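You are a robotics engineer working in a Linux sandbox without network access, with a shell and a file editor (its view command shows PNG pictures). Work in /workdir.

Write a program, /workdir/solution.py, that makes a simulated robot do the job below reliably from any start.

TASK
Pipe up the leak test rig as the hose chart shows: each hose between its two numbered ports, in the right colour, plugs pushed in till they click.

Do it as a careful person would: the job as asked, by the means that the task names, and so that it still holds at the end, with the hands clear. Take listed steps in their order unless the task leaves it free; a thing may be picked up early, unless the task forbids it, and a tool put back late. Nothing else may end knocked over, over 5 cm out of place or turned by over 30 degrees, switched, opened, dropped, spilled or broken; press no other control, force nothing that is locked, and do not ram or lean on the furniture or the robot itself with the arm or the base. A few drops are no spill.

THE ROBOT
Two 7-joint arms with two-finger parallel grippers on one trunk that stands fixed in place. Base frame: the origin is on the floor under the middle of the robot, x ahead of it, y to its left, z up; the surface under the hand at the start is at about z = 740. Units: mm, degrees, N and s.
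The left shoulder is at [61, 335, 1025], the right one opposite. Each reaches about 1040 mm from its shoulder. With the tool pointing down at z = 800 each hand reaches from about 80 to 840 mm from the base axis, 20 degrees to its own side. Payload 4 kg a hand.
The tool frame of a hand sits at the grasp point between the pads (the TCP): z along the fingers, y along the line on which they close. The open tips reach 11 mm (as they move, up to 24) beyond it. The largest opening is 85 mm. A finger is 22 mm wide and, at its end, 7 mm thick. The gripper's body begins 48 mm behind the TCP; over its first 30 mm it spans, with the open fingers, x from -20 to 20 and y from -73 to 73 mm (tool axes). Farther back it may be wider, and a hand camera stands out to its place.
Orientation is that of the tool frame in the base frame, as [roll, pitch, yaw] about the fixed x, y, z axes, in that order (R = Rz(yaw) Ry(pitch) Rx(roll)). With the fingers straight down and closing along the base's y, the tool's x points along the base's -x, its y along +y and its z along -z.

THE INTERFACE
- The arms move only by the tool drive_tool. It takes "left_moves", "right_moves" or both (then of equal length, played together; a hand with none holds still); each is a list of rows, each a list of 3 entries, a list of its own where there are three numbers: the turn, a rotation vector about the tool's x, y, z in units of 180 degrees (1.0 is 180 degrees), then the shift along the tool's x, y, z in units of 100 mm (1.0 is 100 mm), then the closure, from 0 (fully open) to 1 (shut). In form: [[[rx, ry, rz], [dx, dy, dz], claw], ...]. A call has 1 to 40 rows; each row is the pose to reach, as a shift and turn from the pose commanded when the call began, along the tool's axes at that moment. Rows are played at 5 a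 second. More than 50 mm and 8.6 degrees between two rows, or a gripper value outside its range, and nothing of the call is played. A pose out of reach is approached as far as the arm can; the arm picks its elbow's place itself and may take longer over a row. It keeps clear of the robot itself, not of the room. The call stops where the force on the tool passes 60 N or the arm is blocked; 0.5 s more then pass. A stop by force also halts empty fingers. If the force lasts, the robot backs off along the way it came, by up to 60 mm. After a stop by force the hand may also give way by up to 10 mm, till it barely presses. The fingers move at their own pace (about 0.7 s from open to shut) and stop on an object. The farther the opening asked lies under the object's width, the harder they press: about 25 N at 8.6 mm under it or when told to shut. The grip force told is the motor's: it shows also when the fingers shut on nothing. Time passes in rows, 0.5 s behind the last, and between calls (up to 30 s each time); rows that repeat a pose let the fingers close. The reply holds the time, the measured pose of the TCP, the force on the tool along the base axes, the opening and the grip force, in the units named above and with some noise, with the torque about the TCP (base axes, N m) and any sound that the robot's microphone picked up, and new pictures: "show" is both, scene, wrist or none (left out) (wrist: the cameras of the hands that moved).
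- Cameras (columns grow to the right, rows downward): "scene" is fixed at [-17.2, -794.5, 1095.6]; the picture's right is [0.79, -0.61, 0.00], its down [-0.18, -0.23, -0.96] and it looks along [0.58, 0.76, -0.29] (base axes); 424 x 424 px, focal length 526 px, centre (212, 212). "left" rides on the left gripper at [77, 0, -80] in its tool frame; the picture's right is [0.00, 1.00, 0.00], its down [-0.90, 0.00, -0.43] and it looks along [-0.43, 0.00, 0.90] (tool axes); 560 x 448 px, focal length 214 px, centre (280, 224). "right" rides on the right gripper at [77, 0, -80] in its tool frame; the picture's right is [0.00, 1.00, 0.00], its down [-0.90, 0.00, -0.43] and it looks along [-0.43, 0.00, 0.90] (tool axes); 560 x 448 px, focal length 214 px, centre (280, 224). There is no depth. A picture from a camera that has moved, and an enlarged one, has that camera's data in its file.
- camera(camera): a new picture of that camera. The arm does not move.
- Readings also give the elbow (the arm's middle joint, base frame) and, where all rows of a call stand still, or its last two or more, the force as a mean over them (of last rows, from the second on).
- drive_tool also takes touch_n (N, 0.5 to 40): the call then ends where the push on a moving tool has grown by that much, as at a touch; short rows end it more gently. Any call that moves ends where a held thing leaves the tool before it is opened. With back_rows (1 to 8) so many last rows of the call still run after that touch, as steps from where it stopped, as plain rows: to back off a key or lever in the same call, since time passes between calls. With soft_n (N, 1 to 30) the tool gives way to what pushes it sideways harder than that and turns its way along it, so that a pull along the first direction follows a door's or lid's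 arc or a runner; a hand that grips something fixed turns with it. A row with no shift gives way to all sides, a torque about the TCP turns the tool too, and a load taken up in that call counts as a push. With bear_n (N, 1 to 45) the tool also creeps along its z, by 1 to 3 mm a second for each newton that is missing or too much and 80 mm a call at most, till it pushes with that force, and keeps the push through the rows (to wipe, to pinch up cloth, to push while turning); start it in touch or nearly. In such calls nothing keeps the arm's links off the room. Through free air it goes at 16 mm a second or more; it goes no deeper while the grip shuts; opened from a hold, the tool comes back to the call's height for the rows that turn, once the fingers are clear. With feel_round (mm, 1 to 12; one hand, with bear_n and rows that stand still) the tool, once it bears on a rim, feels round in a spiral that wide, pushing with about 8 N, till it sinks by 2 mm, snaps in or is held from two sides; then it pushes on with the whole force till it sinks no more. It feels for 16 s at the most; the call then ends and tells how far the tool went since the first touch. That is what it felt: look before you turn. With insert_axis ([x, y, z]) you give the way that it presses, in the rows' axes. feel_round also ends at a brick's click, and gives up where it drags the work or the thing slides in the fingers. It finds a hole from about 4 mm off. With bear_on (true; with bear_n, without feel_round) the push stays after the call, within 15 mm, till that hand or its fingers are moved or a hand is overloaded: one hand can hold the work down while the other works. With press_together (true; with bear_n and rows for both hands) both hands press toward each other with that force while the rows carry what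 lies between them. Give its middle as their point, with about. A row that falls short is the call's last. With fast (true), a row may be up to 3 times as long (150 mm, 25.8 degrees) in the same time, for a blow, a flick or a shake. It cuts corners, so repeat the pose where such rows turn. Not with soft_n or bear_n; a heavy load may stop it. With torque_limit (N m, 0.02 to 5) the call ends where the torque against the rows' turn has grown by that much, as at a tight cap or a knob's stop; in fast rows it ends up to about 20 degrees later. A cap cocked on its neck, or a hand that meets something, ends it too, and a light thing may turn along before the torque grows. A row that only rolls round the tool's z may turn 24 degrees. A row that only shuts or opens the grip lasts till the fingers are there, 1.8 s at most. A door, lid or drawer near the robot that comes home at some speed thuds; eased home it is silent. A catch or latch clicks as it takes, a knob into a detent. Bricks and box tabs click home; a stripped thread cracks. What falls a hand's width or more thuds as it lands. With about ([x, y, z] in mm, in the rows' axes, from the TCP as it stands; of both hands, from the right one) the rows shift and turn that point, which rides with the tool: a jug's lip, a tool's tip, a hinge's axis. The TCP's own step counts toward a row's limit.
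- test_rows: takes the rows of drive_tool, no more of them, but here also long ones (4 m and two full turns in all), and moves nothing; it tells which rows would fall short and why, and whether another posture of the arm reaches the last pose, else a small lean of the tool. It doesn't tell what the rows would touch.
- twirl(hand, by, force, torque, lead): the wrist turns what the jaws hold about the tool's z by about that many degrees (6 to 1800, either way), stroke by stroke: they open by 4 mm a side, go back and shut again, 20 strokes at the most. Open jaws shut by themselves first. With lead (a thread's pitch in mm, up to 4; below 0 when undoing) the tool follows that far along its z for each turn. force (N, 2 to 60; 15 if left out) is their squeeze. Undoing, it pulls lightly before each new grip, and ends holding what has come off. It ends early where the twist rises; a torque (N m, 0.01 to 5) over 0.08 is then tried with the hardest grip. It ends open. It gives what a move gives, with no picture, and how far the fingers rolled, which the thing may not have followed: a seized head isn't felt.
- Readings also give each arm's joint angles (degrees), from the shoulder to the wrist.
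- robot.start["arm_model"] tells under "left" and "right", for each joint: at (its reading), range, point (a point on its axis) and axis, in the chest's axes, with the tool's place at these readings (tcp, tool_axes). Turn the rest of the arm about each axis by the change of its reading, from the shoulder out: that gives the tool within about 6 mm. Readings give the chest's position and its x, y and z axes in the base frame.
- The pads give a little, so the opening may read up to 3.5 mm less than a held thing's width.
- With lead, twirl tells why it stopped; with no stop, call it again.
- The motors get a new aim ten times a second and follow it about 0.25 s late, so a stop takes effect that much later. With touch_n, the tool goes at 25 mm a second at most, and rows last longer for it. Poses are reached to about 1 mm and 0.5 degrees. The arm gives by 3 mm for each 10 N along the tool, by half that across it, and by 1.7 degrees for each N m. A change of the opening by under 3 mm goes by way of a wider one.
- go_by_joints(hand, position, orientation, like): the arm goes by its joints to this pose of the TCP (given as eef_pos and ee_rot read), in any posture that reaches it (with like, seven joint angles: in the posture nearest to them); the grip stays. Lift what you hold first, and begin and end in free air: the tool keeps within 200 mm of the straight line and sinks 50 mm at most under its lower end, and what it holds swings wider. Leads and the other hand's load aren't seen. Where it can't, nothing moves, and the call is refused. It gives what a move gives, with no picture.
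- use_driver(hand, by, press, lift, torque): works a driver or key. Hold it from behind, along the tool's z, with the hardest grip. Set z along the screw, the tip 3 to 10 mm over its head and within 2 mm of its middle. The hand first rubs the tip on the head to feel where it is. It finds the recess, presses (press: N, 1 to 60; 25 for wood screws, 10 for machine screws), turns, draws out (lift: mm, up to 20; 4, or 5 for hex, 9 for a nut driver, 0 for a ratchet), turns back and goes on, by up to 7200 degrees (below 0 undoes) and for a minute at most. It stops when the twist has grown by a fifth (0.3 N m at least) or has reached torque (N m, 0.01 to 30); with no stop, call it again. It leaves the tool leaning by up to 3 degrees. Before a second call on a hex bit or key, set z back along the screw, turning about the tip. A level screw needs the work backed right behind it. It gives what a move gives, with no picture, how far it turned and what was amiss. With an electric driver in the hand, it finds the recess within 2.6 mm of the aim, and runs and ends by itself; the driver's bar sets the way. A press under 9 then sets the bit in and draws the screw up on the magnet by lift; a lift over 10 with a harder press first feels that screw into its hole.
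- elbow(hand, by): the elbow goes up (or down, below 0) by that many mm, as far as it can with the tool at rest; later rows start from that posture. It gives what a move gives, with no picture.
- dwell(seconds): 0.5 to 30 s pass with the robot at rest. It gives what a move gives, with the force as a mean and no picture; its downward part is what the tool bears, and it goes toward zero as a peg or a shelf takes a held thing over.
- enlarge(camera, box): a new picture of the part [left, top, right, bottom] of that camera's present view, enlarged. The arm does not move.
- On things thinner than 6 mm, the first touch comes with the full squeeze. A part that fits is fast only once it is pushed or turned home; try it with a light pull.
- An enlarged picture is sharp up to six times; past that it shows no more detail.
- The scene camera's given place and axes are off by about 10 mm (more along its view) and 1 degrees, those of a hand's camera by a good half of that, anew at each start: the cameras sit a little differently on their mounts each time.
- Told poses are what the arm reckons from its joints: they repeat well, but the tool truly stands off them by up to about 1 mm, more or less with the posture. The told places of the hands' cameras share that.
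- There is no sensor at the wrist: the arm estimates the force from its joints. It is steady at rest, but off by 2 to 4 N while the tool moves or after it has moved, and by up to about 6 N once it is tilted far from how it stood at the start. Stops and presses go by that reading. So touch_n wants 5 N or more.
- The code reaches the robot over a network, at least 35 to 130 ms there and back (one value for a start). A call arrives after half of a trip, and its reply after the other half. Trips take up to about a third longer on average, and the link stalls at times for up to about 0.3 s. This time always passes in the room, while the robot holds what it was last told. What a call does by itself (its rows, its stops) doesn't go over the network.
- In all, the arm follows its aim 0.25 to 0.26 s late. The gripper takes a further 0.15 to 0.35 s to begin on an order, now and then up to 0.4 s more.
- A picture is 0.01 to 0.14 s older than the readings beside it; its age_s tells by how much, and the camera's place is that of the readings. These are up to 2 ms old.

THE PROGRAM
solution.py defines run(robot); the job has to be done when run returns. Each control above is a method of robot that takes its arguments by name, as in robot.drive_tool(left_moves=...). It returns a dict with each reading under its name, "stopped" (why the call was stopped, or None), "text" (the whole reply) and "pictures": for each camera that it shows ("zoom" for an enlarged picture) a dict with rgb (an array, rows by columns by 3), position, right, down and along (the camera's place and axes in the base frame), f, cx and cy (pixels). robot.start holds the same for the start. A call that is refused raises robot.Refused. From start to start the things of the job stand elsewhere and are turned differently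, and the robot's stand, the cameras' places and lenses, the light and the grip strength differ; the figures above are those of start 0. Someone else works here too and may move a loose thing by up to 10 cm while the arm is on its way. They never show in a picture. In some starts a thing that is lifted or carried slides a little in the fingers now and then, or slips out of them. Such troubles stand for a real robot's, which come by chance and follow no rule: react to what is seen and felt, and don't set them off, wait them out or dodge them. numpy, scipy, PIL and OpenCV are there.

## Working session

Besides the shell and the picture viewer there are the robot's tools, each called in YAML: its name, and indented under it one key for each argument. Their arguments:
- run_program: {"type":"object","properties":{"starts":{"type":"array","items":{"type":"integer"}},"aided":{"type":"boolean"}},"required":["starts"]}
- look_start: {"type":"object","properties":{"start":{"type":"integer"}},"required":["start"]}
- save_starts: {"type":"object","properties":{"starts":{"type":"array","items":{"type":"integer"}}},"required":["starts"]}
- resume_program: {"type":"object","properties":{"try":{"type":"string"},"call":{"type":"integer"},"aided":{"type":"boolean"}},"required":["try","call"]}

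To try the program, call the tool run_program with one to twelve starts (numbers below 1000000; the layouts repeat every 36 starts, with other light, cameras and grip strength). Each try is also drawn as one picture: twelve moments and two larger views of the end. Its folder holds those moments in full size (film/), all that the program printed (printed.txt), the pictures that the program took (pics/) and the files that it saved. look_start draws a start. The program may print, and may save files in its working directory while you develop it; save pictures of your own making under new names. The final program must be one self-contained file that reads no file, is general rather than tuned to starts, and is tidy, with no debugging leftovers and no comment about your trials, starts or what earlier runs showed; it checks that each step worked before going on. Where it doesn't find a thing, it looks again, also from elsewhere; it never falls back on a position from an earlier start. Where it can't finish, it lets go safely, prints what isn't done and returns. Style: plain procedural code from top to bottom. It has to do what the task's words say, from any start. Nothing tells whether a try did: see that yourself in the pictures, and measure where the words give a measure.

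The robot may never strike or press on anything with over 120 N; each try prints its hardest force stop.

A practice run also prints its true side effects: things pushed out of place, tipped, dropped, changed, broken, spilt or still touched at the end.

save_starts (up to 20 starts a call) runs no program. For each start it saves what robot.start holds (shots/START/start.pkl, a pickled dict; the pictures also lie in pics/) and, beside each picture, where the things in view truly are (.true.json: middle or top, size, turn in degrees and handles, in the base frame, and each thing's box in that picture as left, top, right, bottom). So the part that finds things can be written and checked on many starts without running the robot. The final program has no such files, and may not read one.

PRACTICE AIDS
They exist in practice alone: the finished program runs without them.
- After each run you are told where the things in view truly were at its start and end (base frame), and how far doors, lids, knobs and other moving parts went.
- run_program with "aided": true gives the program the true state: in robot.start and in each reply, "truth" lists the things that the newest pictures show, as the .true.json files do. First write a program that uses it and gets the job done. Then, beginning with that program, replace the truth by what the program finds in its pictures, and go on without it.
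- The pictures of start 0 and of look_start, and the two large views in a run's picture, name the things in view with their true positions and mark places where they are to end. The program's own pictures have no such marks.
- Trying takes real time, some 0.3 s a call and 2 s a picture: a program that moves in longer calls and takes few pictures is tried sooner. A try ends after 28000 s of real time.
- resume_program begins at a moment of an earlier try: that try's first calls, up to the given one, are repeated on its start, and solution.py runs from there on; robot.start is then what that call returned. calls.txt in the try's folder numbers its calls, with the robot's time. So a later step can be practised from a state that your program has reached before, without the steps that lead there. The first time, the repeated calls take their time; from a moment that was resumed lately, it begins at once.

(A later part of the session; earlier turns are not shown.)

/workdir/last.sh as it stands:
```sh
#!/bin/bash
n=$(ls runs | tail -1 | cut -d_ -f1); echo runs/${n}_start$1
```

run_program:
  starts: [32,8,26,19]

```text
start 32: the program ran to its end; ended at 195 s after 152 calls; force stops 0; side effects: none; picture: runs/010_start32/film.png
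truly, at the start (base frame, mm): yellow hose middle [392.0, 343.0, 744.0]; yellow hose plug middle [505.0, 330.0, 748.0], turned -108.0 degrees; yellow hose plug middle [491.0, 287.0, 748.0], turned -108.0 degrees; yellow hose middle [352.0, 139.0, 744.0]; yellow hose plug middle [464.0, 119.0, 748.0], turned -112.0 degrees; yellow hose plug middle [447.0, 76.0, 748.0], turned -112.0 degrees; blue hose middle [388.0, 216.0, 744.0]; blue hose plug middle [501.0, 220.0, 748.0], turned -100.0 degrees; blue hose plug middle [494.0, 175.0, 748.0], turned -100.0 degrees; blue hose middle [411.0, 11.0, 744.0]; blue hose plug middle [524.0, 27.0, 748.0], turned -93.0 degrees; blue hose plug middle [521.0, -18.0, 748.0], turned -93.0 degrees; blue hose middle [324.0, -180.0, 744.0]; blue hose plug middle [436.0, -163.0, 748.0], turned -93.0 degrees; blue hose plug middle [434.0, -209.0, 748.0], turned -93.0 degrees; red hose middle [386.0, -72.0, 744.0]
truly, at the end (base frame, mm): yellow hose middle [464.0, 307.0, 757.0]; yellow hose plug middle [570.0, 350.0, 748.0], turned -82.0 degrees; yellow hose plug middle [580.0, 283.0, 770.0], turned -90.0 degrees; yellow hose middle [352.0, 138.0, 744.0]; yellow hose plug middle [464.0, 119.0, 748.0], turned -111.0 degrees; yellow hose plug middle [447.0, 76.0, 748.0], turned -112.0 degrees; blue hose middle [276.0, 221.0, 746.0]; blue hose plug middle [379.0, 296.0, 748.0], turned -71.0 degrees; blue hose plug middle [390.0, 166.0, 749.0], turned -97.0 degrees; blue hose middle [284.0, 7.0, 744.0]; blue hose plug middle [396.0, 29.0, 748.0], turned -91.0 degrees; blue hose plug middle [393.0, -26.0, 748.0], turned -94.0 degrees; blue hose middle [320.0, -184.0, 744.0]; blue hose plug middle [436.0, -155.0, 748.0], turned -92.0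 degrees; blue hose plug middle [426.0, -236.0, 748.0], turned -100.0 degrees; red hose middle [386.0, -72.0, 744.0]

start 8: the program ran to its end; ended at 197 s after 156 calls; force stops 0; side effects: none; picture: runs/010_start8/film.png
truly, at the start (base frame, mm): yellow hose middle [572.0, 372.0, 744.0]; yellow hose plug middle [669.0, 435.0, 748.0], turned -69.0 degrees; yellow hose plug middle [689.0, 374.0, 748.0], turned -76.0 degrees; yellow hose middle [509.0, 209.0, 744.0]; yellow hose plug middle [623.0, 218.0, 748.0], turned -97.0 degrees; yellow hose plug middle [617.0, 173.0, 748.0], turned -97.0 degrees; blue hose middle [528.0, 344.0, 746.0]; blue hose plug middle [639.0, 385.0, 748.0], turned -82.0 degrees; blue hose plug middle [640.0, 301.0, 748.0], turned -98.0 degrees; blue hose middle [535.0, 122.0, 744.0]; blue hose plug middle [648.0, 114.0, 748.0], turned -106.0 degrees; blue hose plug middle [635.0, 69.0, 748.0], turned -106.0 degrees; blue hose middle [487.0, -82.0, 746.0]; blue hose plug middle [572.0, -150.0, 749.0], turned -136.0 degrees; blue hose plug middle [587.0, -126.0, 748.0], turned -107.0 degrees; red hose middle [598.0, -22.0, 744.0]
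truly, at the end (base frame, mm): yellow hose middle [612.0, 368.0, 751.0]; yellow hose plug middle [730.0, 383.0, 770.0], turned -90.0 degrees; yellow hose plug middle [716.0, 337.0, 748.0], turned -90.0 degrees; yellow hose middle [509.0, 209.0, 744.0]; yellow hose plug middle [623.0, 218.0, 748.0], turned -97.0 degrees; yellow hose plug middle [617.0, 173.0, 748.0], turned -97.0 degrees; blue hose middle [532.0, 344.0, 747.0]; blue hose plug middle [645.0, 377.0, 748.0], turned -85.0 degrees; blue hose plug middle [640.0, 301.0, 748.0], turned -98.0 degrees; blue hose middle [535.0, 122.0, 744.0]; blue hose plug middle [648.0, 114.0, 748.0], turned -106.0 degrees; blue hose plug middle [635.0, 69.0, 748.0], turned -106.0 degrees; blue hose middle [433.0, -90.0, 745.0]; blue hose plug middle [534.0, -122.0, 750.0], turned -119.0 degrees; blue hose plug middle [543.0, -99.0, 748.0], turned -86.0 degrees; red hose middle [598.0, -22.0, 744.0]

start 26: the program ran to its end; ended at 188 s after 152 calls; force stops 0; side effects: none; picture: runs/010_start26/film.png
truly, at the start (base frame, mm): yellow hose middle [534.0, 491.0, 744.0]; yellow hose plug middle [639.0, 449.0, 748.0], turned -123.0 degrees; yellow hose plug middle [614.0, 410.0, 748.0], turned -123.0 degrees; yellow hose middle [469.0, 190.0, 744.0]; yellow hose plug middle [582.0, 201.0, 748.0], turned -96.0 degrees; yellow hose plug middle [577.0, 155.0, 748.0], turned -96.0 degrees; blue hose middle [507.0, 269.0, 744.0]; blue hose plug middle [618.0, 294.0, 748.0], turned -89.0 degrees; blue hose plug middle [619.0, 248.0, 748.0], turned -89.0 degrees; blue hose middle [577.0, 75.0, 744.0]; blue hose plug middle [666.0, 145.0, 748.0], turned -63.0 degrees; blue hose plug middle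 [688.0, 104.0, 748.0], turned -64.0 degrees; blue hose middle [510.0, -123.0, 744.0]; blue hose plug middle [618.0, -105.0, 748.0], turned -93.0 degrees; blue hose plug middle [624.0, -127.0, 748.0], turned -83.0 degrees; red hose middle [480.0, 18.0, 748.0]
truly, at the end (base frame, mm): yellow hose middle [609.0, 403.0, 751.0]; yellow hose plug middle [701.0, 478.0, 748.0], turned -67.0 degrees; yellow hose plug middle [730.0, 383.0, 770.0], turned -90.0 degrees; yellow hose middle [469.0, 190.0, 744.0]; yellow hose plug middle [582.0, 201.0, 748.0], turned -96.0 degrees; yellow hose plug middle [577.0, 155.0, 748.0], turned -96.0 degrees; blue hose middle [507.0, 269.0, 744.0]; blue hose plug middle [618.0, 294.0, 748.0], turned -89.0 degrees; blue hose plug middle [619.0, 248.0, 748.0], turned -89.0 degrees; blue hose middle [577.0, 75.0, 744.0]; blue hose plug middle [666.0, 145.0, 748.0], turned -63.0 degrees; blue hose plug middle [688.0, 104.0, 748.0], turned -64.0 degrees; blue hose middle [432.0, -117.0, 744.0]; blue hose plug middle [539.0, -57.0, 748.0], turned -76.0 degrees; blue hose plug middle [545.0, -158.0, 748.0], turned -93.0 degrees; red hose middle [480.0, 18.0, 748.0]

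start 19: the program ran to its end; ended at 204 s after 161 calls; force stops 0; side effects: none; picture: runs/010_start19/film.png
truly, at the start (base frame, mm): yellow hose middle [477.0, 425.0, 744.0]; yellow hose plug middle [591.0, 429.0, 748.0], turned -99.0 degrees; yellow hose plug middle [583.0, 384.0, 748.0], turned -99.0 degrees; yellow hose middle [494.0, 248.0, 747.0]; yellow hose plug middle [591.0, 182.0, 748.0], turned -138.0 degrees; yellow hose plug middle [524.0, 134.0, 753.0], turned -151.0 degrees; blue hose middle [552.0, 287.0, 747.0]; blue hose plug middle [658.0, 325.0, 748.0], turned -80.0 degrees; blue hose plug middle [661.0, 304.0, 748.0], turned -71.0 degrees; blue hose middle [581.0, 180.0, 744.0]; blue hose plug middle [688.0, 232.0, 748.0], turned -77.0 degrees; blue hose plug middle [694.0, 138.0, 748.0], turned -98.0 degrees; blue hose middle [548.0, -55.0, 744.0]; blue hose plug middle [657.0, -84.0, 748.0], turned -117.0 degrees; blue hose plug middle [637.0, -125.0, 748.0], turned -117.0 degrees; red hose middle [551.0, 93.0, 744.0]
truly, at the end (base frame, mm): yellow hose middle [612.0, 371.0, 751.0]; yellow hose plug middle [730.0, 383.0, 770.0], turned -90.0 degrees; yellow hose plug middle [716.0, 340.0, 748.0], turned -90.0 degrees; yellow hose middle [494.0, 248.0, 747.0]; yellow hose plug middle [591.0, 182.0, 748.0], turned -138.0 degrees; yellow hose plug middle [524.0, 134.0, 753.0], turned -151.0 degrees; blue hose middle [549.0, 278.0, 747.0]; blue hose plug middle [654.0, 329.0, 748.0], turned -83.0 degrees; blue hose plug middle [665.0, 242.0, 748.0], turned -91.0 degrees; blue hose middle [581.0, 180.0, 744.0]; blue hose plug middle [689.0, 230.0, 748.0], turned -78.0 degrees; blue hose plug middle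 [694.0, 138.0, 748.0], turned -98.0 degrees; blue hose middle [433.0, -61.0, 744.0]; blue hose plug middle [548.0, -35.0, 748.0], turned -93.0 degrees; blue hose plug middle [538.0, -118.0, 748.0], turned -104.0 degrees; red hose middle [551.0, 93.0, 744.0]
```

```bash
cd /workdir; for s in 32 8 26 19; do echo == $s; f=$(./last.sh $s)/say.txt; awk '/001_scene/{print;skip=1;next} /grip/{skip=0} !skip' $f | grep -v probe | cut -c1-200; done
```

```text
== 32
[29] 001_scene plugs 16 seated [] real 67 cpu 10
[41]   grip left [280. 277.  25.] open 19 room 6.2 price 0.0 -> 5.3
[43] pulled 1 from 279.562146375816
[52]   grip left [256.  66.  27.] open 19 room 6.5 price 0.0 -> 5.3
[54] pulled 3 from 256.479486558959
[64]   grip right [ 343. -128.   25.] open 19 room 6.1 price 0.0 -> 5.3
[67]   short {'right': ([385.0, -130.0, 26.0], [39.4, 3.7, -0.3], 7.7, [-0.6, 0.3, 2.0])} ['right hand out of reach, approached as far as the arm can: row 1 (row 1: joint 4 at its end (1 is at the sho
[67] pulled 5 from 343.33759008244897
[78] 002_scene plugs 16 seated [] real 140 cpu 15
[78]       b(162,-106,9 y-2 p0 1.52/0.76) b(172,-187,9 y-11 p2 1.46/0.65) c8 m52
[78]       b(201,78,9 y-2 p1 1.58/0.68) b(204,23,9 y-4 p0 1.50/0.68) c9 m52
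[78]       b(218,349,8 y21 p5 1.46/0.73) b(208,215,10 y-6 p-2 1.48/0.67) c10 m54
[91]   grip left [114. 339.  28.] open 26 room 11.3 price 0.0 -> 13.9
[93]   003_held shift [-0.4 -0.5  0.5] turn [-0.6 -1.2] sup 0.90 w 13.9
[93] ring [ 0.  -0.2  1. ]
[110] EDGES z [2.9375, 0.1875] mid 1.5625
[128] EDGES y [1.6875, -2.3125] mid -0.3125
[130]   004_held shift [-0.   0.   0.1] turn [0.4 0. ] sup 0.90 w 13.9
[130]   005_held shift [0.1 0.  0.2] turn [0.4 0.1] sup 0.90 w 13.9
[133]   short {'left': ([19.0, 331.0, 51.0], [-5.5, -0.3, 1.1], 0.7, [-16.6, 1.9, 3.5])} ['heard: snap']
[133] inserted True
[136]   short {'left': ([55.0, 330.0, 165.0], [4.8, 0.9, -1.1], 0.6, [0.9, -0.7, -0.8])} []
[142]   grip right [ 132. -366.   29.] open 26 room 10.9 price 0.0 -> 13.9
[144]   006_held shift [ 0.1 -0.2 -0.4] turn [-0.2 -0.4] sup 0.88 w 13.9
[144] ring [-0.   0.4  0.2]
[162] EDGES z [-0.1875, 0.1875] mid 0.0
[179] EDGES y [-0.1875, 0.1875] mid 0.0
[180]   007_held shift [ 0.1 -0.1 -0.4] turn [0.1 0. ] sup 0.93 w 13.9
[180]   008_held shift [-0.  -0.1 -0.3] turn [0.1 0. ] sup 0.93 w 13.9
[183]   short {'right': ([19.0, -333.0, 52.0], [-18.8, 0.0, 1.0], 0.7, [-3.8, 0.0, 2.4])} ["stopped in row 6 (right hand): the force on the tool changed by as much as was asked; the commanded pose now
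[185]   009_held shift [ 0.1 -0.3  0.8] turn [0.  0.3] sup 0.86 w 13.9
[188]   short {'right': ([19.0, -333.0, 52.0], [-19.0, -0.1, 1.0], 0.2, [-6.1, 0.5, 2.9])} ["stopped in row 6 (right hand): the force on the tool changed by as much as was asked; the commanded pose no
[189]   010_held shift [-0.   0.5 -0.2] turn [ 0. -0.] sup 0.88 w 13.9
[192]   short {'right': ([19.0, -334.0, 55.0], [-6.6, -0.0, -0.8], 0.9, [-16.5, -0.6, 4.3])} ['heard: snap']
[192] inserted True
[195] real 343.3353087902069
== 8
[32] 001_scene plugs 16 seated [] real 69 cpu 11
[41]   grip left [290. 292.  27.] open 19 room 6.6 price 0.0 -> 0
[42]   short {'left': ([333.0, 257.0, 163.0], [56.5, 1.8, 3.2], 26.5, [-1.2, 0.2, 0.6])} ['left hand out of reach, approached as far as the arm can: row 1 (row 1: joint 6, 7 at its end (1 is at the sh
[42] pulled 1 from 289.65708958546725
[44]   short {'left': ([277.0, 259.0, 212.0], [-2.0, -1.7, -13.8], 0.7, [0.0, 0.4, -0.1])} ['left hand out of reach, approached as far as the arm can: row 2 (row 2: joint 6, 7 at its end (1 is at the 
[45]   short {'left': ([258.0, 156.0, 145.0], [-21.3, 99.0, 52.3], 48.0, [-0.5, -0.3, 0.4]), 'right': ([195.0, -330.0, 260.0], [0.3, 0.1, -2.0], 0.1, [0.0, -1.5, -0.8])} ['left hand out of reach, appr
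[46]   short {'left': ([276.0, 104.0, 48.0], [-4.2, 143.7, 141.9], 46.5, [-0.7, 0.3, 1.4])} ['left hand out of reach, approached as far as the arm can: row 1 (row 1: joint 6, 7 at its end (1 is at the
[46]   grip left [280.  93.  28.] open 19 room 6.4 price 0.0 -> 0
[47]   short {'left': ([309.0, 291.0, 83.0], [28.3, -43.4, 106.0], 35.5, [-0.5, -0.8, 1.3])} ['left hand out of reach, approached as far as the arm can: row 1 (row 1: joint 6, 7 at its end (1 is at th
[47] pulled 3 from 280.9032111958739
[49]   short {'left': ([282.0, 251.0, 234.0], [-1.1, -3.8, -21.9], 0.7, [-0.4, -1.3, -0.6])} ['left hand out of reach, approached as far as the arm can: row 2 (row 2: joint 6, 7 at its end (1 is at th
[58]   grip right [320. -97.  26.] open 19 room 5.8 price 0.0 -> 5.6
[60] pulled 5 from 320.0715571599422
[73] 002_scene plugs 16 seated [] real 123 cpu 16
[73]       b(213,-172,12 y-28 p-3 1.46/0.70) b(204,-152,9 y4 p1 1.43/0.62) c30 m46
[83]   grip left [ 88. 380.  30.] open 26 room 10.9 price 0.0 -> 13.9
[86]   003_held shift [-0.2 -0.2 -0.4] turn [-0.3  0.3] sup 0.78 w 13.9
[86] ring [-0.  -0.7  0.4]
[103] EDGES z [3.5625, 0.1875] mid 1.875
[120] EDGES y [0.4375, -0.4375] mid 0.0
[122]   004_held shift [-0.4  0.2  0.1] turn [ 0.4 -0.1] sup 0.85 w 13.9
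[122]   005_held shift [-0.4  0.2  0.2] turn [ 0.4 -0.1] sup 0.85 w 13.9
[124]   short {'left': ([18.0, 332.0, 51.0], [-21.2, 0.9, 1.2], 0.6, [0.6, 0.2, 2.3])} ["stopped in row 4 (left hand): the force on the tool changed by as much as was asked; the commanded pose now lie
[125]   006_held shift [ 0.1 -0.  -0.1] turn [-0.1 -0. ] sup 0.90 w 13.9
[128]   short {'left': ([18.0, 332.0, 51.0], [-21.5, -0.1, 0.3], 0.6, [-3.7, -0.2, 0.8])} ["stopped in row 5 (left hand): the force on the tool changed by as much as was asked; the commanded pose now 
[130]   007_held shift [ 0.  -0.3 -0. ] turn [-0. -0.] sup 0.83 w 13.9
[133]   short {'left': ([18.0, 332.0, 55.0], [-8.0, 0.3, -0.8], 0.5, [-2.1, 0.6, 0.1])} ['heard: snap', "stopped in row 7 (left hand): the force on the tool changed by as much as was asked; the comman
[133] inserted True
[142]   grip right [  68. -366.   29.] open 26 room 11.0 price 0.0 -> 13.9
[144]   008_held shift [-0.5 -0.6  0.1] turn [-0.3 -0.3] sup 0.85 w 13.9
[144] ring [0.  0.3 0.5]
[162] EDGES z [2.9375, 0.1875] mid 1.5625
[180] EDGES y [-0.1875, -2.3125] mid -1.25
[181]   009_held shift [ 0.   0.  -0.1] turn [0.1 0. ] sup 0.90 w 13.9
[181]   010_held shift [-0.1  0.1 -0.1] turn [0.1 0. ] sup 0.88 w 13.9
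[184]   short {'right': ([19.0, -334.0, 51.0], [-19.0, 0.3, 0.6], 0.5, [-3.3, -1.4, 1.9])} ["stopped in row 5 (right hand): the force on the tool changed by as much as was asked; the commanded pose no
[186]   011_held shift [-0.1 -0.1  0.3] turn [0.  0.1] sup 0.88 w 13.9
[189]   short {'right': ([19.0, -334.0, 50.0], [-18.9, 0.1, 1.2], 0.6, [-3.0, -1.1, 0.9])} ["stopped in row 6 (right hand): the force on the tool changed by as much as was asked; the commanded pose no
[190]   012_held shift [ 0.1  0.1 -0. ] turn [-0.   0.2] sup 0.88 w 13.9
[193]   short {'right': ([19.0, -334.0, 54.0], [-6.3, -0.2, -1.5], 0.7, [-15.0, -1.4, 2.3])} ['heard: snap']
[193] inserted True
[197]   short {'right': ([52.0, -334.0, 165.0], [5.3, 0.3, 0.2], 0.7, [-0.8, -0.4, -0.2])} []
[197] real 351.82263565063477
== 26
[29] 001_scene plugs 16 seated [] real 63 cpu 10
[38]   grip left [311. 217.  25.] open 19 room 5.7 price 0.0 -> 0
[39]   short {'left': ([348.0, 222.0, 117.0], [37.4, -1.6, 0.3], 19.6, [-0.3, -1.3, 0.0])} ['left hand out of reach, approached as far as the arm can: row 1 (row 1: joint 6, 7 at its end (1 is at the 
[39] pulled 1 from 310.85900581905094
[42]   short {'left': ([228.0, 74.0, 144.0], [-83.2, 142.5, 20.5], 33.0, [0.5, -0.6, 0.2]), 'right': ([195.0, -373.0, 260.0], [0.6, 34.2, -0.3], 0.2, [1.4, 1.2, 0.5])} ['left hand out of reach, approa
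[44]   short {'left': ([234.0, 19.0, 48.0], [-72.1, 182.3, 108.0], 31.0, [-0.7, -0.8, -0.3])} ['left hand out of reach, approached as far as the arm can: row 1 (row 1: joint 6, 7 at its end (1 is at t
[44]   grip left [236.   7.  27.] open 19 room 7.8 price 0.8 -> 0
[44]   short {'left': ([417.0, 275.0, 62.0], [109.5, -72.1, 92.1], 32.5, [-0.3, -1.2, 0.1])} ['left hand out of reach, approached as far as the arm can: row 1 (row 1: joint 6, 7 at its end (1 is at th
[44] pulled 3 from 236.1475454295053
[47]   short {'left': ([308.0, 208.0, 199.0], [-1.0, -4.6, -5.8], 0.6, [0.7, -1.6, 0.4])} ['left hand out of reach, approached as far as the arm can: row 3 (row 3: joint 6, 7 at its end (1 is at the s
[54]   grip right [ 307. -182.   25.] open 19 room 6.3 price 0.0 -> 5.2
[56] pulled 5 from 307.00893442244734
[68] 002_scene plugs 16 seated [] real 118 cpu 16
[68]       b(208,-109,8 y13 p1 1.45/0.82) b(202,-209,7 y-4 p2 1.58/0.59) c9 m51
[80]   grip left [139. 367.  28.] open 26 room 12.0 price 0.0 -> 14.1
[82]   003_held shift [ 0.1 -0.8  1.3] turn [0.2 4.7] sup 0.83 w 14.1
[82] ring [0.  1.2 0.5]
[100] EDGES z [3.5625, 0.1875] mid 1.875
[117] EDGES y [1.6875, -2.3125] mid -0.3125
[118]   004_held shift [-0.  -0.3  0.1] turn [-0.   0.2] sup 0.85 w 14.1
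[118]   005_held shift [ 0.  -0.4  0.1] turn [0.  0.2] sup 0.88 w 14.1
[121]   short {'left': ([18.0, 332.0, 52.0], [-18.8, 0.0, 1.2], 0.8, [-1.7, -1.6, 1.8])} ["stopped in row 5 (left hand): the force on the tool changed by as much as was asked; the commanded pose now l
[122]   006_held shift [ 0.1  0.1 -0.3] turn [0.1 0.4] sup 0.88 w 14.1
[126]   short {'left': ([18.0, 331.0, 52.0], [-6.5, 0.1, 1.4], 0.2, [-3.9, -1.4, 3.6])} ['heard: snap', "stopped in row 7 (left hand): the force on the tool changed by as much as was asked; the comman
[126] inserted True
[136]   grip right [ 175. -349.   29.] open 26 room 10.7 price 0.0 -> 14.1
[138]   007_held shift [-1.9 -0.1  1.3] turn [-0.3 -2. ] sup 0.71 w 14.1
[138] ring [0.  0.2 0.6]
[156] EDGES z [2.3125, 0.1875] mid 1.25
[173] EDGES y [-0.1875, 0.1875] mid 0.0
[174]   008_held shift [-1.2 -0.3  0.7] turn [-0.4 -0.7] sup 0.76 w 14.1
[174]   009_held shift [-1.3 -0.3  0.6] turn [-0.4 -0.8] sup 0.76 w 14.1
[177]   short {'right': ([17.0, -333.0, 49.0], [-21.2, -0.3, 1.0], 0.3, [-2.2, -1.3, 2.2])} ["stopped in row 5 (right hand): the force on the tool changed by as much as was asked; the commanded pose n
[178]   010_held shift [-0.  -0.   0.3] turn [-0.3  0.1] sup 0.61 w 14.1
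[181]   short {'right': ([17.0, -333.0, 49.0], [-22.3, -0.2, 0.0], 0.6, [-3.6, 0.8, 0.3])} ["stopped in row 5 (right hand): the force on the tool changed by as much as was asked; the commanded pose no
[182]   011_held shift [-0.   0.  -0.6] turn [ 0.2 -0. ] sup 0.73 w 14.1
[185]   short {'right': ([17.0, -333.0, 52.0], [-8.2, -0.1, -0.7], 1.0, [-18.4, -0.5, 3.1])} ['heard: snap']
[185] inserted True
[188]   short {'right': ([57.0, -333.0, 165.0], [6.3, 0.4, 0.5], 0.8, [1.2, 0.4, -0.8])} []
[188] real 334.20180320739746
== 19
[34] 001_scene plugs 16 seated [] real 72 cpu 11
[46]   grip left [262. 213.  29.] open 19 room 3.4 price 0.3 -> 5.2
[47]   short {'left': ([378.0, 236.0, 31.0], [114.5, -21.2, -1.7], 25.2, [0.7, 0.6, 2.1])} ['left hand out of reach, approached as far as the arm can: row 1 (row 1: joint 7 at its end (1 is at the sho
[47] pulled 1 from 261.9957821543196
[52]   short {'left': ([166.0, 184.0, 144.0], [-95.5, 30.5, 20.1], 79.6, [-0.7, 1.4, -1.2]), 'right': ([195.0, -330.0, 260.0], [0.4, 0.1, -0.4], 0.2, [0.0, 1.5, -0.4])} ['left hand out of reach, appro
[53]   short {'left': ([213.0, 154.0, 48.0], [-49.4, 58.8, 115.4], 79.2, [-0.8, 2.1, 2.0])} ['left hand out of reach, approached as far as the arm can: row 1 (row 1: joint 6, 7 at its end (1 is at the
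[53]   grip left [224. 148.  27.] open 19 room 5.0 price 1.2 -> 0
[54]   short {'left': ([369.0, 273.0, 113.0], [106.9, -59.1, 50.7], 36.1, [-0.7, 1.7, 2.0])} ['left hand out of reach, approached as far as the arm can: row 1 (row 1: joint 6, 7 at its end (1 is at th
[54] pulled 3 from 225.81363854534112
[56]   short {'left': ([264.0, 215.0, 208.0], [-1.1, -1.8, -13.0], 0.6, [-0.2, -0.6, -0.1])} ['left hand out of reach, approached as far as the arm can: row 2 (row 2: joint 6, 7 at its end (1 is at th
[64]   grip right [263. -73.  25.] open 19 room 5.6 price 0.0 -> 5.6
[68] pulled 5 from 263.36149678505154
[79] 002_scene plugs 16 seated [] real 134 cpu 16
[79]       b(199,-86,8 y-3 p3 1.57/0.77) b(209,-169,8 y-14 p2 1.41/0.69) c8 m52
[79]       b(93,277,8 y6 p2 1.46/0.84) b(83,191,9 y-3 p-2 1.41/0.63) c15 m51
[90]   grip left [165. 380.  27.] open 26 room 10.8 price 0.0 -> 14.0
[93]   003_held shift [-0.8 -0.2  0.9] turn [0.1 0.5] sup 0.85 w 14.0
[93] ring [-0.   0.1 -0.2]
[110] EDGES z [2.9375, 0.1875] mid 1.5625
[127] EDGES y [1.0625, -1.6875] mid -0.3125
[129]   004_held shift [0.1 0.4 0.3] turn [ 0.2 -0.1] sup 0.78 w 14.0
[129]   005_held shift [0.1 0.5 0.3] turn [ 0.3 -0.1] sup 0.78 w 14.0
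[132]   short {'left': ([18.0, 331.0, 49.0], [-20.0, 0.3, 0.3], 0.7, [-2.4, -0.2, 1.1])} ["stopped in row 5 (left hand): the force on the tool changed by as much as was asked; the commanded pose now l
[133]   006_held shift [-0.2 -0.7 -0.4] turn [0. 0.] sup 0.85 w 14.0
[136]   short {'left': ([18.0, 331.0, 49.0], [-19.6, -0.1, 0.7], 0.5, [-2.7, -1.2, 3.1])} ["stopped in row 5 (left hand): the force on the tool changed by as much as was asked; the commanded pose now 
[137]   007_held shift [0.4 0.2 0.1] turn [-0.  -0.1] sup 0.88 w 14.0
[140]   short {'left': ([18.0, 331.0, 52.0], [-6.7, -0.0, -1.1], 0.6, [-14.3, -0.7, 0.7])} ['heard: snap']
[140] inserted True
[143]   short {'left': ([51.0, 331.0, 165.0], [5.7, 0.5, 1.1], 0.5, [0.8, -0.7, 0.3])} []
[149]   grip right [ 129. -357.   28.] open 26 room 11.0 price 0.0 -> 14.0
[152]   008_held shift [-1.2 -0.4  0.6] turn [-0.   1.9] sup 0.88 w 14.0
[152] ring [-0.   0.2 -0.4]
[169] EDGES z [3.5625, 0.1875] mid 1.875
[188] EDGES y [2.3125, -1.6875] mid 0.3125
[189]   009_held shift [-0.1 -0.3  0.3] turn [0.3 0. ] sup 0.85 w 14.0
[189]   010_held shift [ 0.1 -0.4  0. ] turn [0.2 0.1] sup 0.90 w 14.0
[192]   short {'right': ([17.0, -334.0, 49.0], [-19.9, -0.0, 0.2], 0.6, [-3.4, 0.9, 2.6])} ["stopped in row 6 (right hand): the force on the tool changed by as much as was asked; the commanded pose no
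[194]   011_held shift [0.2 0.1 0.5] turn [0.1 0. ] sup 0.83 w 14.0
[196]   short {'right': ([17.0, -334.0, 49.0], [-19.1, 0.4, 1.5], 0.6, [-1.2, -0.3, 0.9])} ["stopped in row 5 (right hand): the force on the tool changed by as much as was asked; the commanded pose no
[198]   012_held shift [ 0.2  0.2 -0.3] turn [-0.1  0. ] sup 0.90 w 14.0
[201]   short {'right': ([17.0, -334.0, 52.0], [-6.8, -0.3, -1.1], 1.0, [-14.8, -0.5, 1.2])} ['heard: snap']
[201] inserted True
[204] real 361.1313319206238
```

```bash
cd /workdir; ls; wc -l src/*.py; cat src/00_head.py src/10_motion.py src/20_camera.py
```

```text
base.py
cal0.py
cal_0_left.pkl
cal_0_right.pkl
cal_4_left.pkl
cal_4_right.pkl
cal_9_left.pkl
cal_9_right.pkl
dev.py
e1.py
e2.py
e3.py
e4.py
e5.py
e6.py
e7.py
last.sh
mont.py
offl.py
pics
runs
shots
show.py
solution.py
src
start0
t1.py
t2.py
t_cal.py
top.py
tr.py
v
vis0.py
   61 src/00_head.py
   64 src/10_motion.py
  100 src/20_camera.py
  158 src/30_rig.py
   63 src/40_chart.py
   52 src/50_survey.py
  150 src/52_plugs.py
   78 src/54_hoses.py
   59 src/56_scene.py
   92 src/60_grasps.py
   92 src/70_handling.py
  969 total
"""Pipe up the leak test rig as its hose chart shows."""
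import itertools

import cv2
import numpy as np
from scipy import ndimage
from scipy.optimize import least_squares
from scipy.sparse import csr_matrix
from scipy.sparse.csgraph import dijkstra
from scipy.spatial import cKDTree
from scipy.spatial.transform import Rotation

HANDS = ("left", "right")
SIDE = {"left": 1, "right": -1}
COLOURS = ("red", "blue", "yellow")
UP = np.array([0.0, 0.0, 1.0])

TABLE = 740.0         # height of the bench top
PORTS = 16
PORT_HEIGHT = 31.0    # of the ports' axes over the bench
RING = 8.5            # outer radius of a port's brass ring
HOLE = 3.5            # radius of a port's hole

BODY = 16.0           # from a plug's middle to either end of its hexagonal body
NOSE = 14.0           # length of the metal nose in front of the body
CONE = 8.0            # length of the black cone behind the body
HOSE_RADIUS = 3.0
HOSE_LENGTH = 343.0   # from cone to cone

TIPS = 24.3           # how far the nearly shut fingers reach beyond the TCP
LEAN = 15.0           # of the hand towards the hose, for reach and a view of the port

READINGS = {}                                   # the newest readings of the robot
OPENING = {hand: 85.0 for hand in HANDS}        # the opening last asked of each hand
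MOUNT = {hand: np.zeros(6) for hand in HANDS}   # error of each camera: shift (mm), turn (degrees)
RIG = {}                                        # ports, and the axes 'ahead' and 'left'


class Unfinished(Exception):
    """The job cannot be carried on."""


def unit(v):
    return v / np.linalg.norm(v, axis=-1, keepdims=True)


def heading(v):
    return np.degrees(np.arctan2(v[1], v[0]))


def level(yaw):
    return np.array([np.cos(np.radians(yaw)), np.sin(np.radians(yaw)), 0.0])


def turn(vector):
    """Rotation matrix of a rotation vector in degrees."""
    return Rotation.from_rotvec(vector, degrees=True).as_matrix()


def angle_between(a, b):
    return np.degrees(Rotation.from_matrix(a.T @ b).magnitude())


# ---------------------------------------------------------------- moving

def attitude(yaw=0.0, lean=0.0, roll=0.0):
    """Tool axes of a hand that points down, with its tips swung towards yaw by lean."""
    swing = Rotation.from_euler("xyz", [roll, -lean, yaw], degrees=True).as_matrix()
    return swing @ np.diag([-1.0, 1.0, -1.0])


def tool_pose(hand):
    axes = Rotation.from_euler("xyz", READINGS[hand + "_ee_rot"], degrees=True).as_matrix()
    return np.array(READINGS[hand + "_eef_pos"], float), axes


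def row_count(start, goal, step):
    return int(np.ceil(max(np.linalg.norm(goal[0] - start[0]) / step,
                           angle_between(start[1], goal[1]) / 8.2, 0.01)))


def rows_through(hand, path, counts):
    """Rows that lead from the present pose through the poses of path, counts[i] to each."""
    origin, frame = last = tool_pose(hand)
    claw = float(np.clip(1 - OPENING[hand] / 85, 0, 1))
    rows = []
    for pose, count in zip(path, counts):
        swing = Rotation.from_matrix(last[1].T @ pose[1]).as_rotvec(degrees=True)
        for part in np.arange(1, count + 1) / count:
            place = last[0] + part * (pose[0] - last[0])
            spin = Rotation.from_matrix(frame.T @ last[1] @ turn(part * swing)).as_rotvec()
            rows.append([(spin / np.pi).tolist(), (frame.T @ (place - origin) / 100).tolist(), claw])
        last = pose
    return rows


def has_arrived(hand, pose):
    place, axes = tool_pose(hand)
    return np.linalg.norm(place - pose[0]) < 5 and angle_between(axes, pose[1]) < 2


def move_hands(robot, paths, step=48.0, rest=0, **options):
    """Move each hand through the poses of its path, together. True if all arrive."""
    legs = [zip([tool_pose(hand)] + path, path) for hand, path in paths.items()]
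    counts = [max(row_count(*leg, step) for leg in together) for together in zip(*legs)]
    moves = {}
    for hand, path in paths.items():
        rows = rows_through(hand, path, counts)
        moves[hand + "_moves"] = (rows + rows[-1:] * rest)[:40]
    READINGS.update(robot.drive_tool(**moves, **options))
    if sum(counts) > 40 and not READINGS["stopped"]:
        passed = np.sum(np.cumsum(counts) <= 40)
        return move_hands(robot, {hand: path[passed:] for hand, path in paths.items()}, step, rest, **options)
    return not READINGS["stopped"] and all(has_arrived(hand, path[-1]) for hand, path in paths.items())


def move(robot, hand, *poses, **options):
    return move_hands(robot, {hand: list(poses)}, **options)


def set_opening(robot, hand, opening):
    """Open or shut the fingers where the hand is; gives the opening that results."""
    OPENING[hand] = opening
    move(robot, hand, tool_pose(hand))
    return READINGS[hand + "_grip_width"]


# ---------------------------------------------------------------- cameras

def bench_grey(view):
    """The colour that the bare bench has in a picture."""
    pixels = view["rgb"][:240:2, ::2].reshape(-1, 3)
    if RIG:
        back, left = np.mgrid[40:320:7, -420:480:7, 0:1][:2]
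        spots = project(view, on_bench(back, left, 0)).reshape(-1, 2)
        spots = spots[np.all((spots > 0) & (spots < [559, 255]), axis=1)].astype(int)
        if len(spots) > 50:
            pixels = view["rgb"][spots[:, 1], spots[:, 0]]
    plain = (np.ptp(pixels, axis=1) < 0.27 * pixels.max(1)) & (pixels.mean(1) > 55)
    return np.median(pixels[plain] if plain.any() else pixels, axis=0) + 0.5


def make_view(hand, picture, grey=None):
    """A picture with its camera's data, its colours scaled so that the bench is 1, 1, 1."""
    left, _, right = np.linalg.svd(np.array([picture[key] for key in ("right", "down", "along")]).T)
    view = {"hand": hand, "rgb": np.array(picture["rgb"], np.float32), "tool": tool_pose(hand),
            "told": (np.array(picture["position"], float), left @ right), "f": picture["f"],
            "centre": np.array([picture["cx"], picture["cy"]]) - 0.5}
    view["grey"] = bench_grey(view) if grey is None else grey
    view["rgb"] /= view["grey"]
    return view


def look(robot, hand):
    return make_view(hand, robot.camera(camera=hand)["pictures"][hand])


def look_closely(robot, hand, middle, zoom, grey=None):
    """An enlarged picture round the given pixel of the hand's camera."""
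    half = np.array([280.0, 224.0]) / zoom
    middle = np.clip(middle, half, [560, 448] - half)
    box = [int(round(side)) for side in (*(middle - half), *(middle + half))]
    return make_view(hand, robot.enlarge(camera=hand, box=box)["pictures"]["zoom"], grey)


def camera_pose(view, mount=None):
    mount = MOUNT[view["hand"]] if mount is None else mount
    place, axes = view["told"]
    return place + axes @ mount[:3], axes @ turn(mount[3:])


def project(view, points, mount=None):
    place, axes = camera_pose(view, mount)
    local = (points - place) @ axes
    return local[..., :2] / np.maximum(local[..., 2:], 1.0) * view["f"] + view["centre"]


def meet_plane(view, pixels, point, normal):
    """Where the rays of the pixels meet a plane."""
    place, axes = camera_pose(view)
    flat = (pixels - view["centre"]) / view["f"]
    rays = flat @ axes[:, :2].T + axes[:, 2]
    return place + rays * (((point - place) @ normal) / (rays @ normal))[..., None]


def sample(image, pixels):
    """The image's values at an array of pixels; 0 outside."""
    grid = pixels.astype(np.float32).reshape(-1, pixels.shape[-2], 2)
    values = cv2.remap(image, grid, None, cv2.INTER_LINEAR)
    return values.reshape(pixels.shape[:-1] + image.shape[2:])


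def tint(rgb, colour):
    """How much a pixel has of a hose's colour: about 1 on the hose and 0 on grey."""
    r, g, b = rgb[..., 0], rgb[..., 1], rgb[..., 2]
    if colour == "red":
        return (r - g - np.maximum(g - b, 0)) / 0.8
    if colour == "blue":
        return np.minimum(b - r, 3 * (g - r))
    return np.minimum(r, 1.3 * g) - b - np.maximum(r - 1.4 * g, 0)


def purity(rgb, colour):
    """Like tint, but the same in light and in shade."""
    return tint(rgb, colour) / (rgb.max(-1) + 0.08)


def find_edges(view, pixels, normals, reach, inside):
    """Look along each normal for the step out of a region; inside(rgb) is 1 in it and 0 beyond.

    Gives the steps' distances from the pixels, and which of them were found."""
    steps = np.arange(-reach - 2.5, reach + 2.6, 0.5)
    rgb = sample(view["rgb"], pixels[:, None] + steps[:, None] * normals[:, None])
    rgb = ndimage.gaussian_filter1d(rgb, 1.2, axis=1)
    member = np.clip(inside(rgb), 0, 1)
    slope = np.linalg.norm(rgb[:, 2:] - rgb[:, :-2], axis=-1)[:, 3:-3]
    drop = member[:, :-8] - member[:, 8:]
    steps = steps[4:-4]
    worth = slope * np.clip(drop, 0, 0.6) * np.exp(-0.5 * (steps / reach) ** 2)
    best = worth[:, 1:-1].argmax(1) + 1
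    each = np.arange(len(best))
    before, peak, after = (slope[each, best + k] for k in (-1, 0, 1))
    shift = np.clip(0.5 * (after - before) / np.maximum(2 * peak - before - after, 1e-6), -1, 1)
    framed = np.all((pixels > reach + 3) & (pixels < np.array([556, 444]) - reach), axis=1)
    return steps[best] + 0.5 * shift, framed & (drop[each, best] > 0.25) & (peak > 0.02)
```

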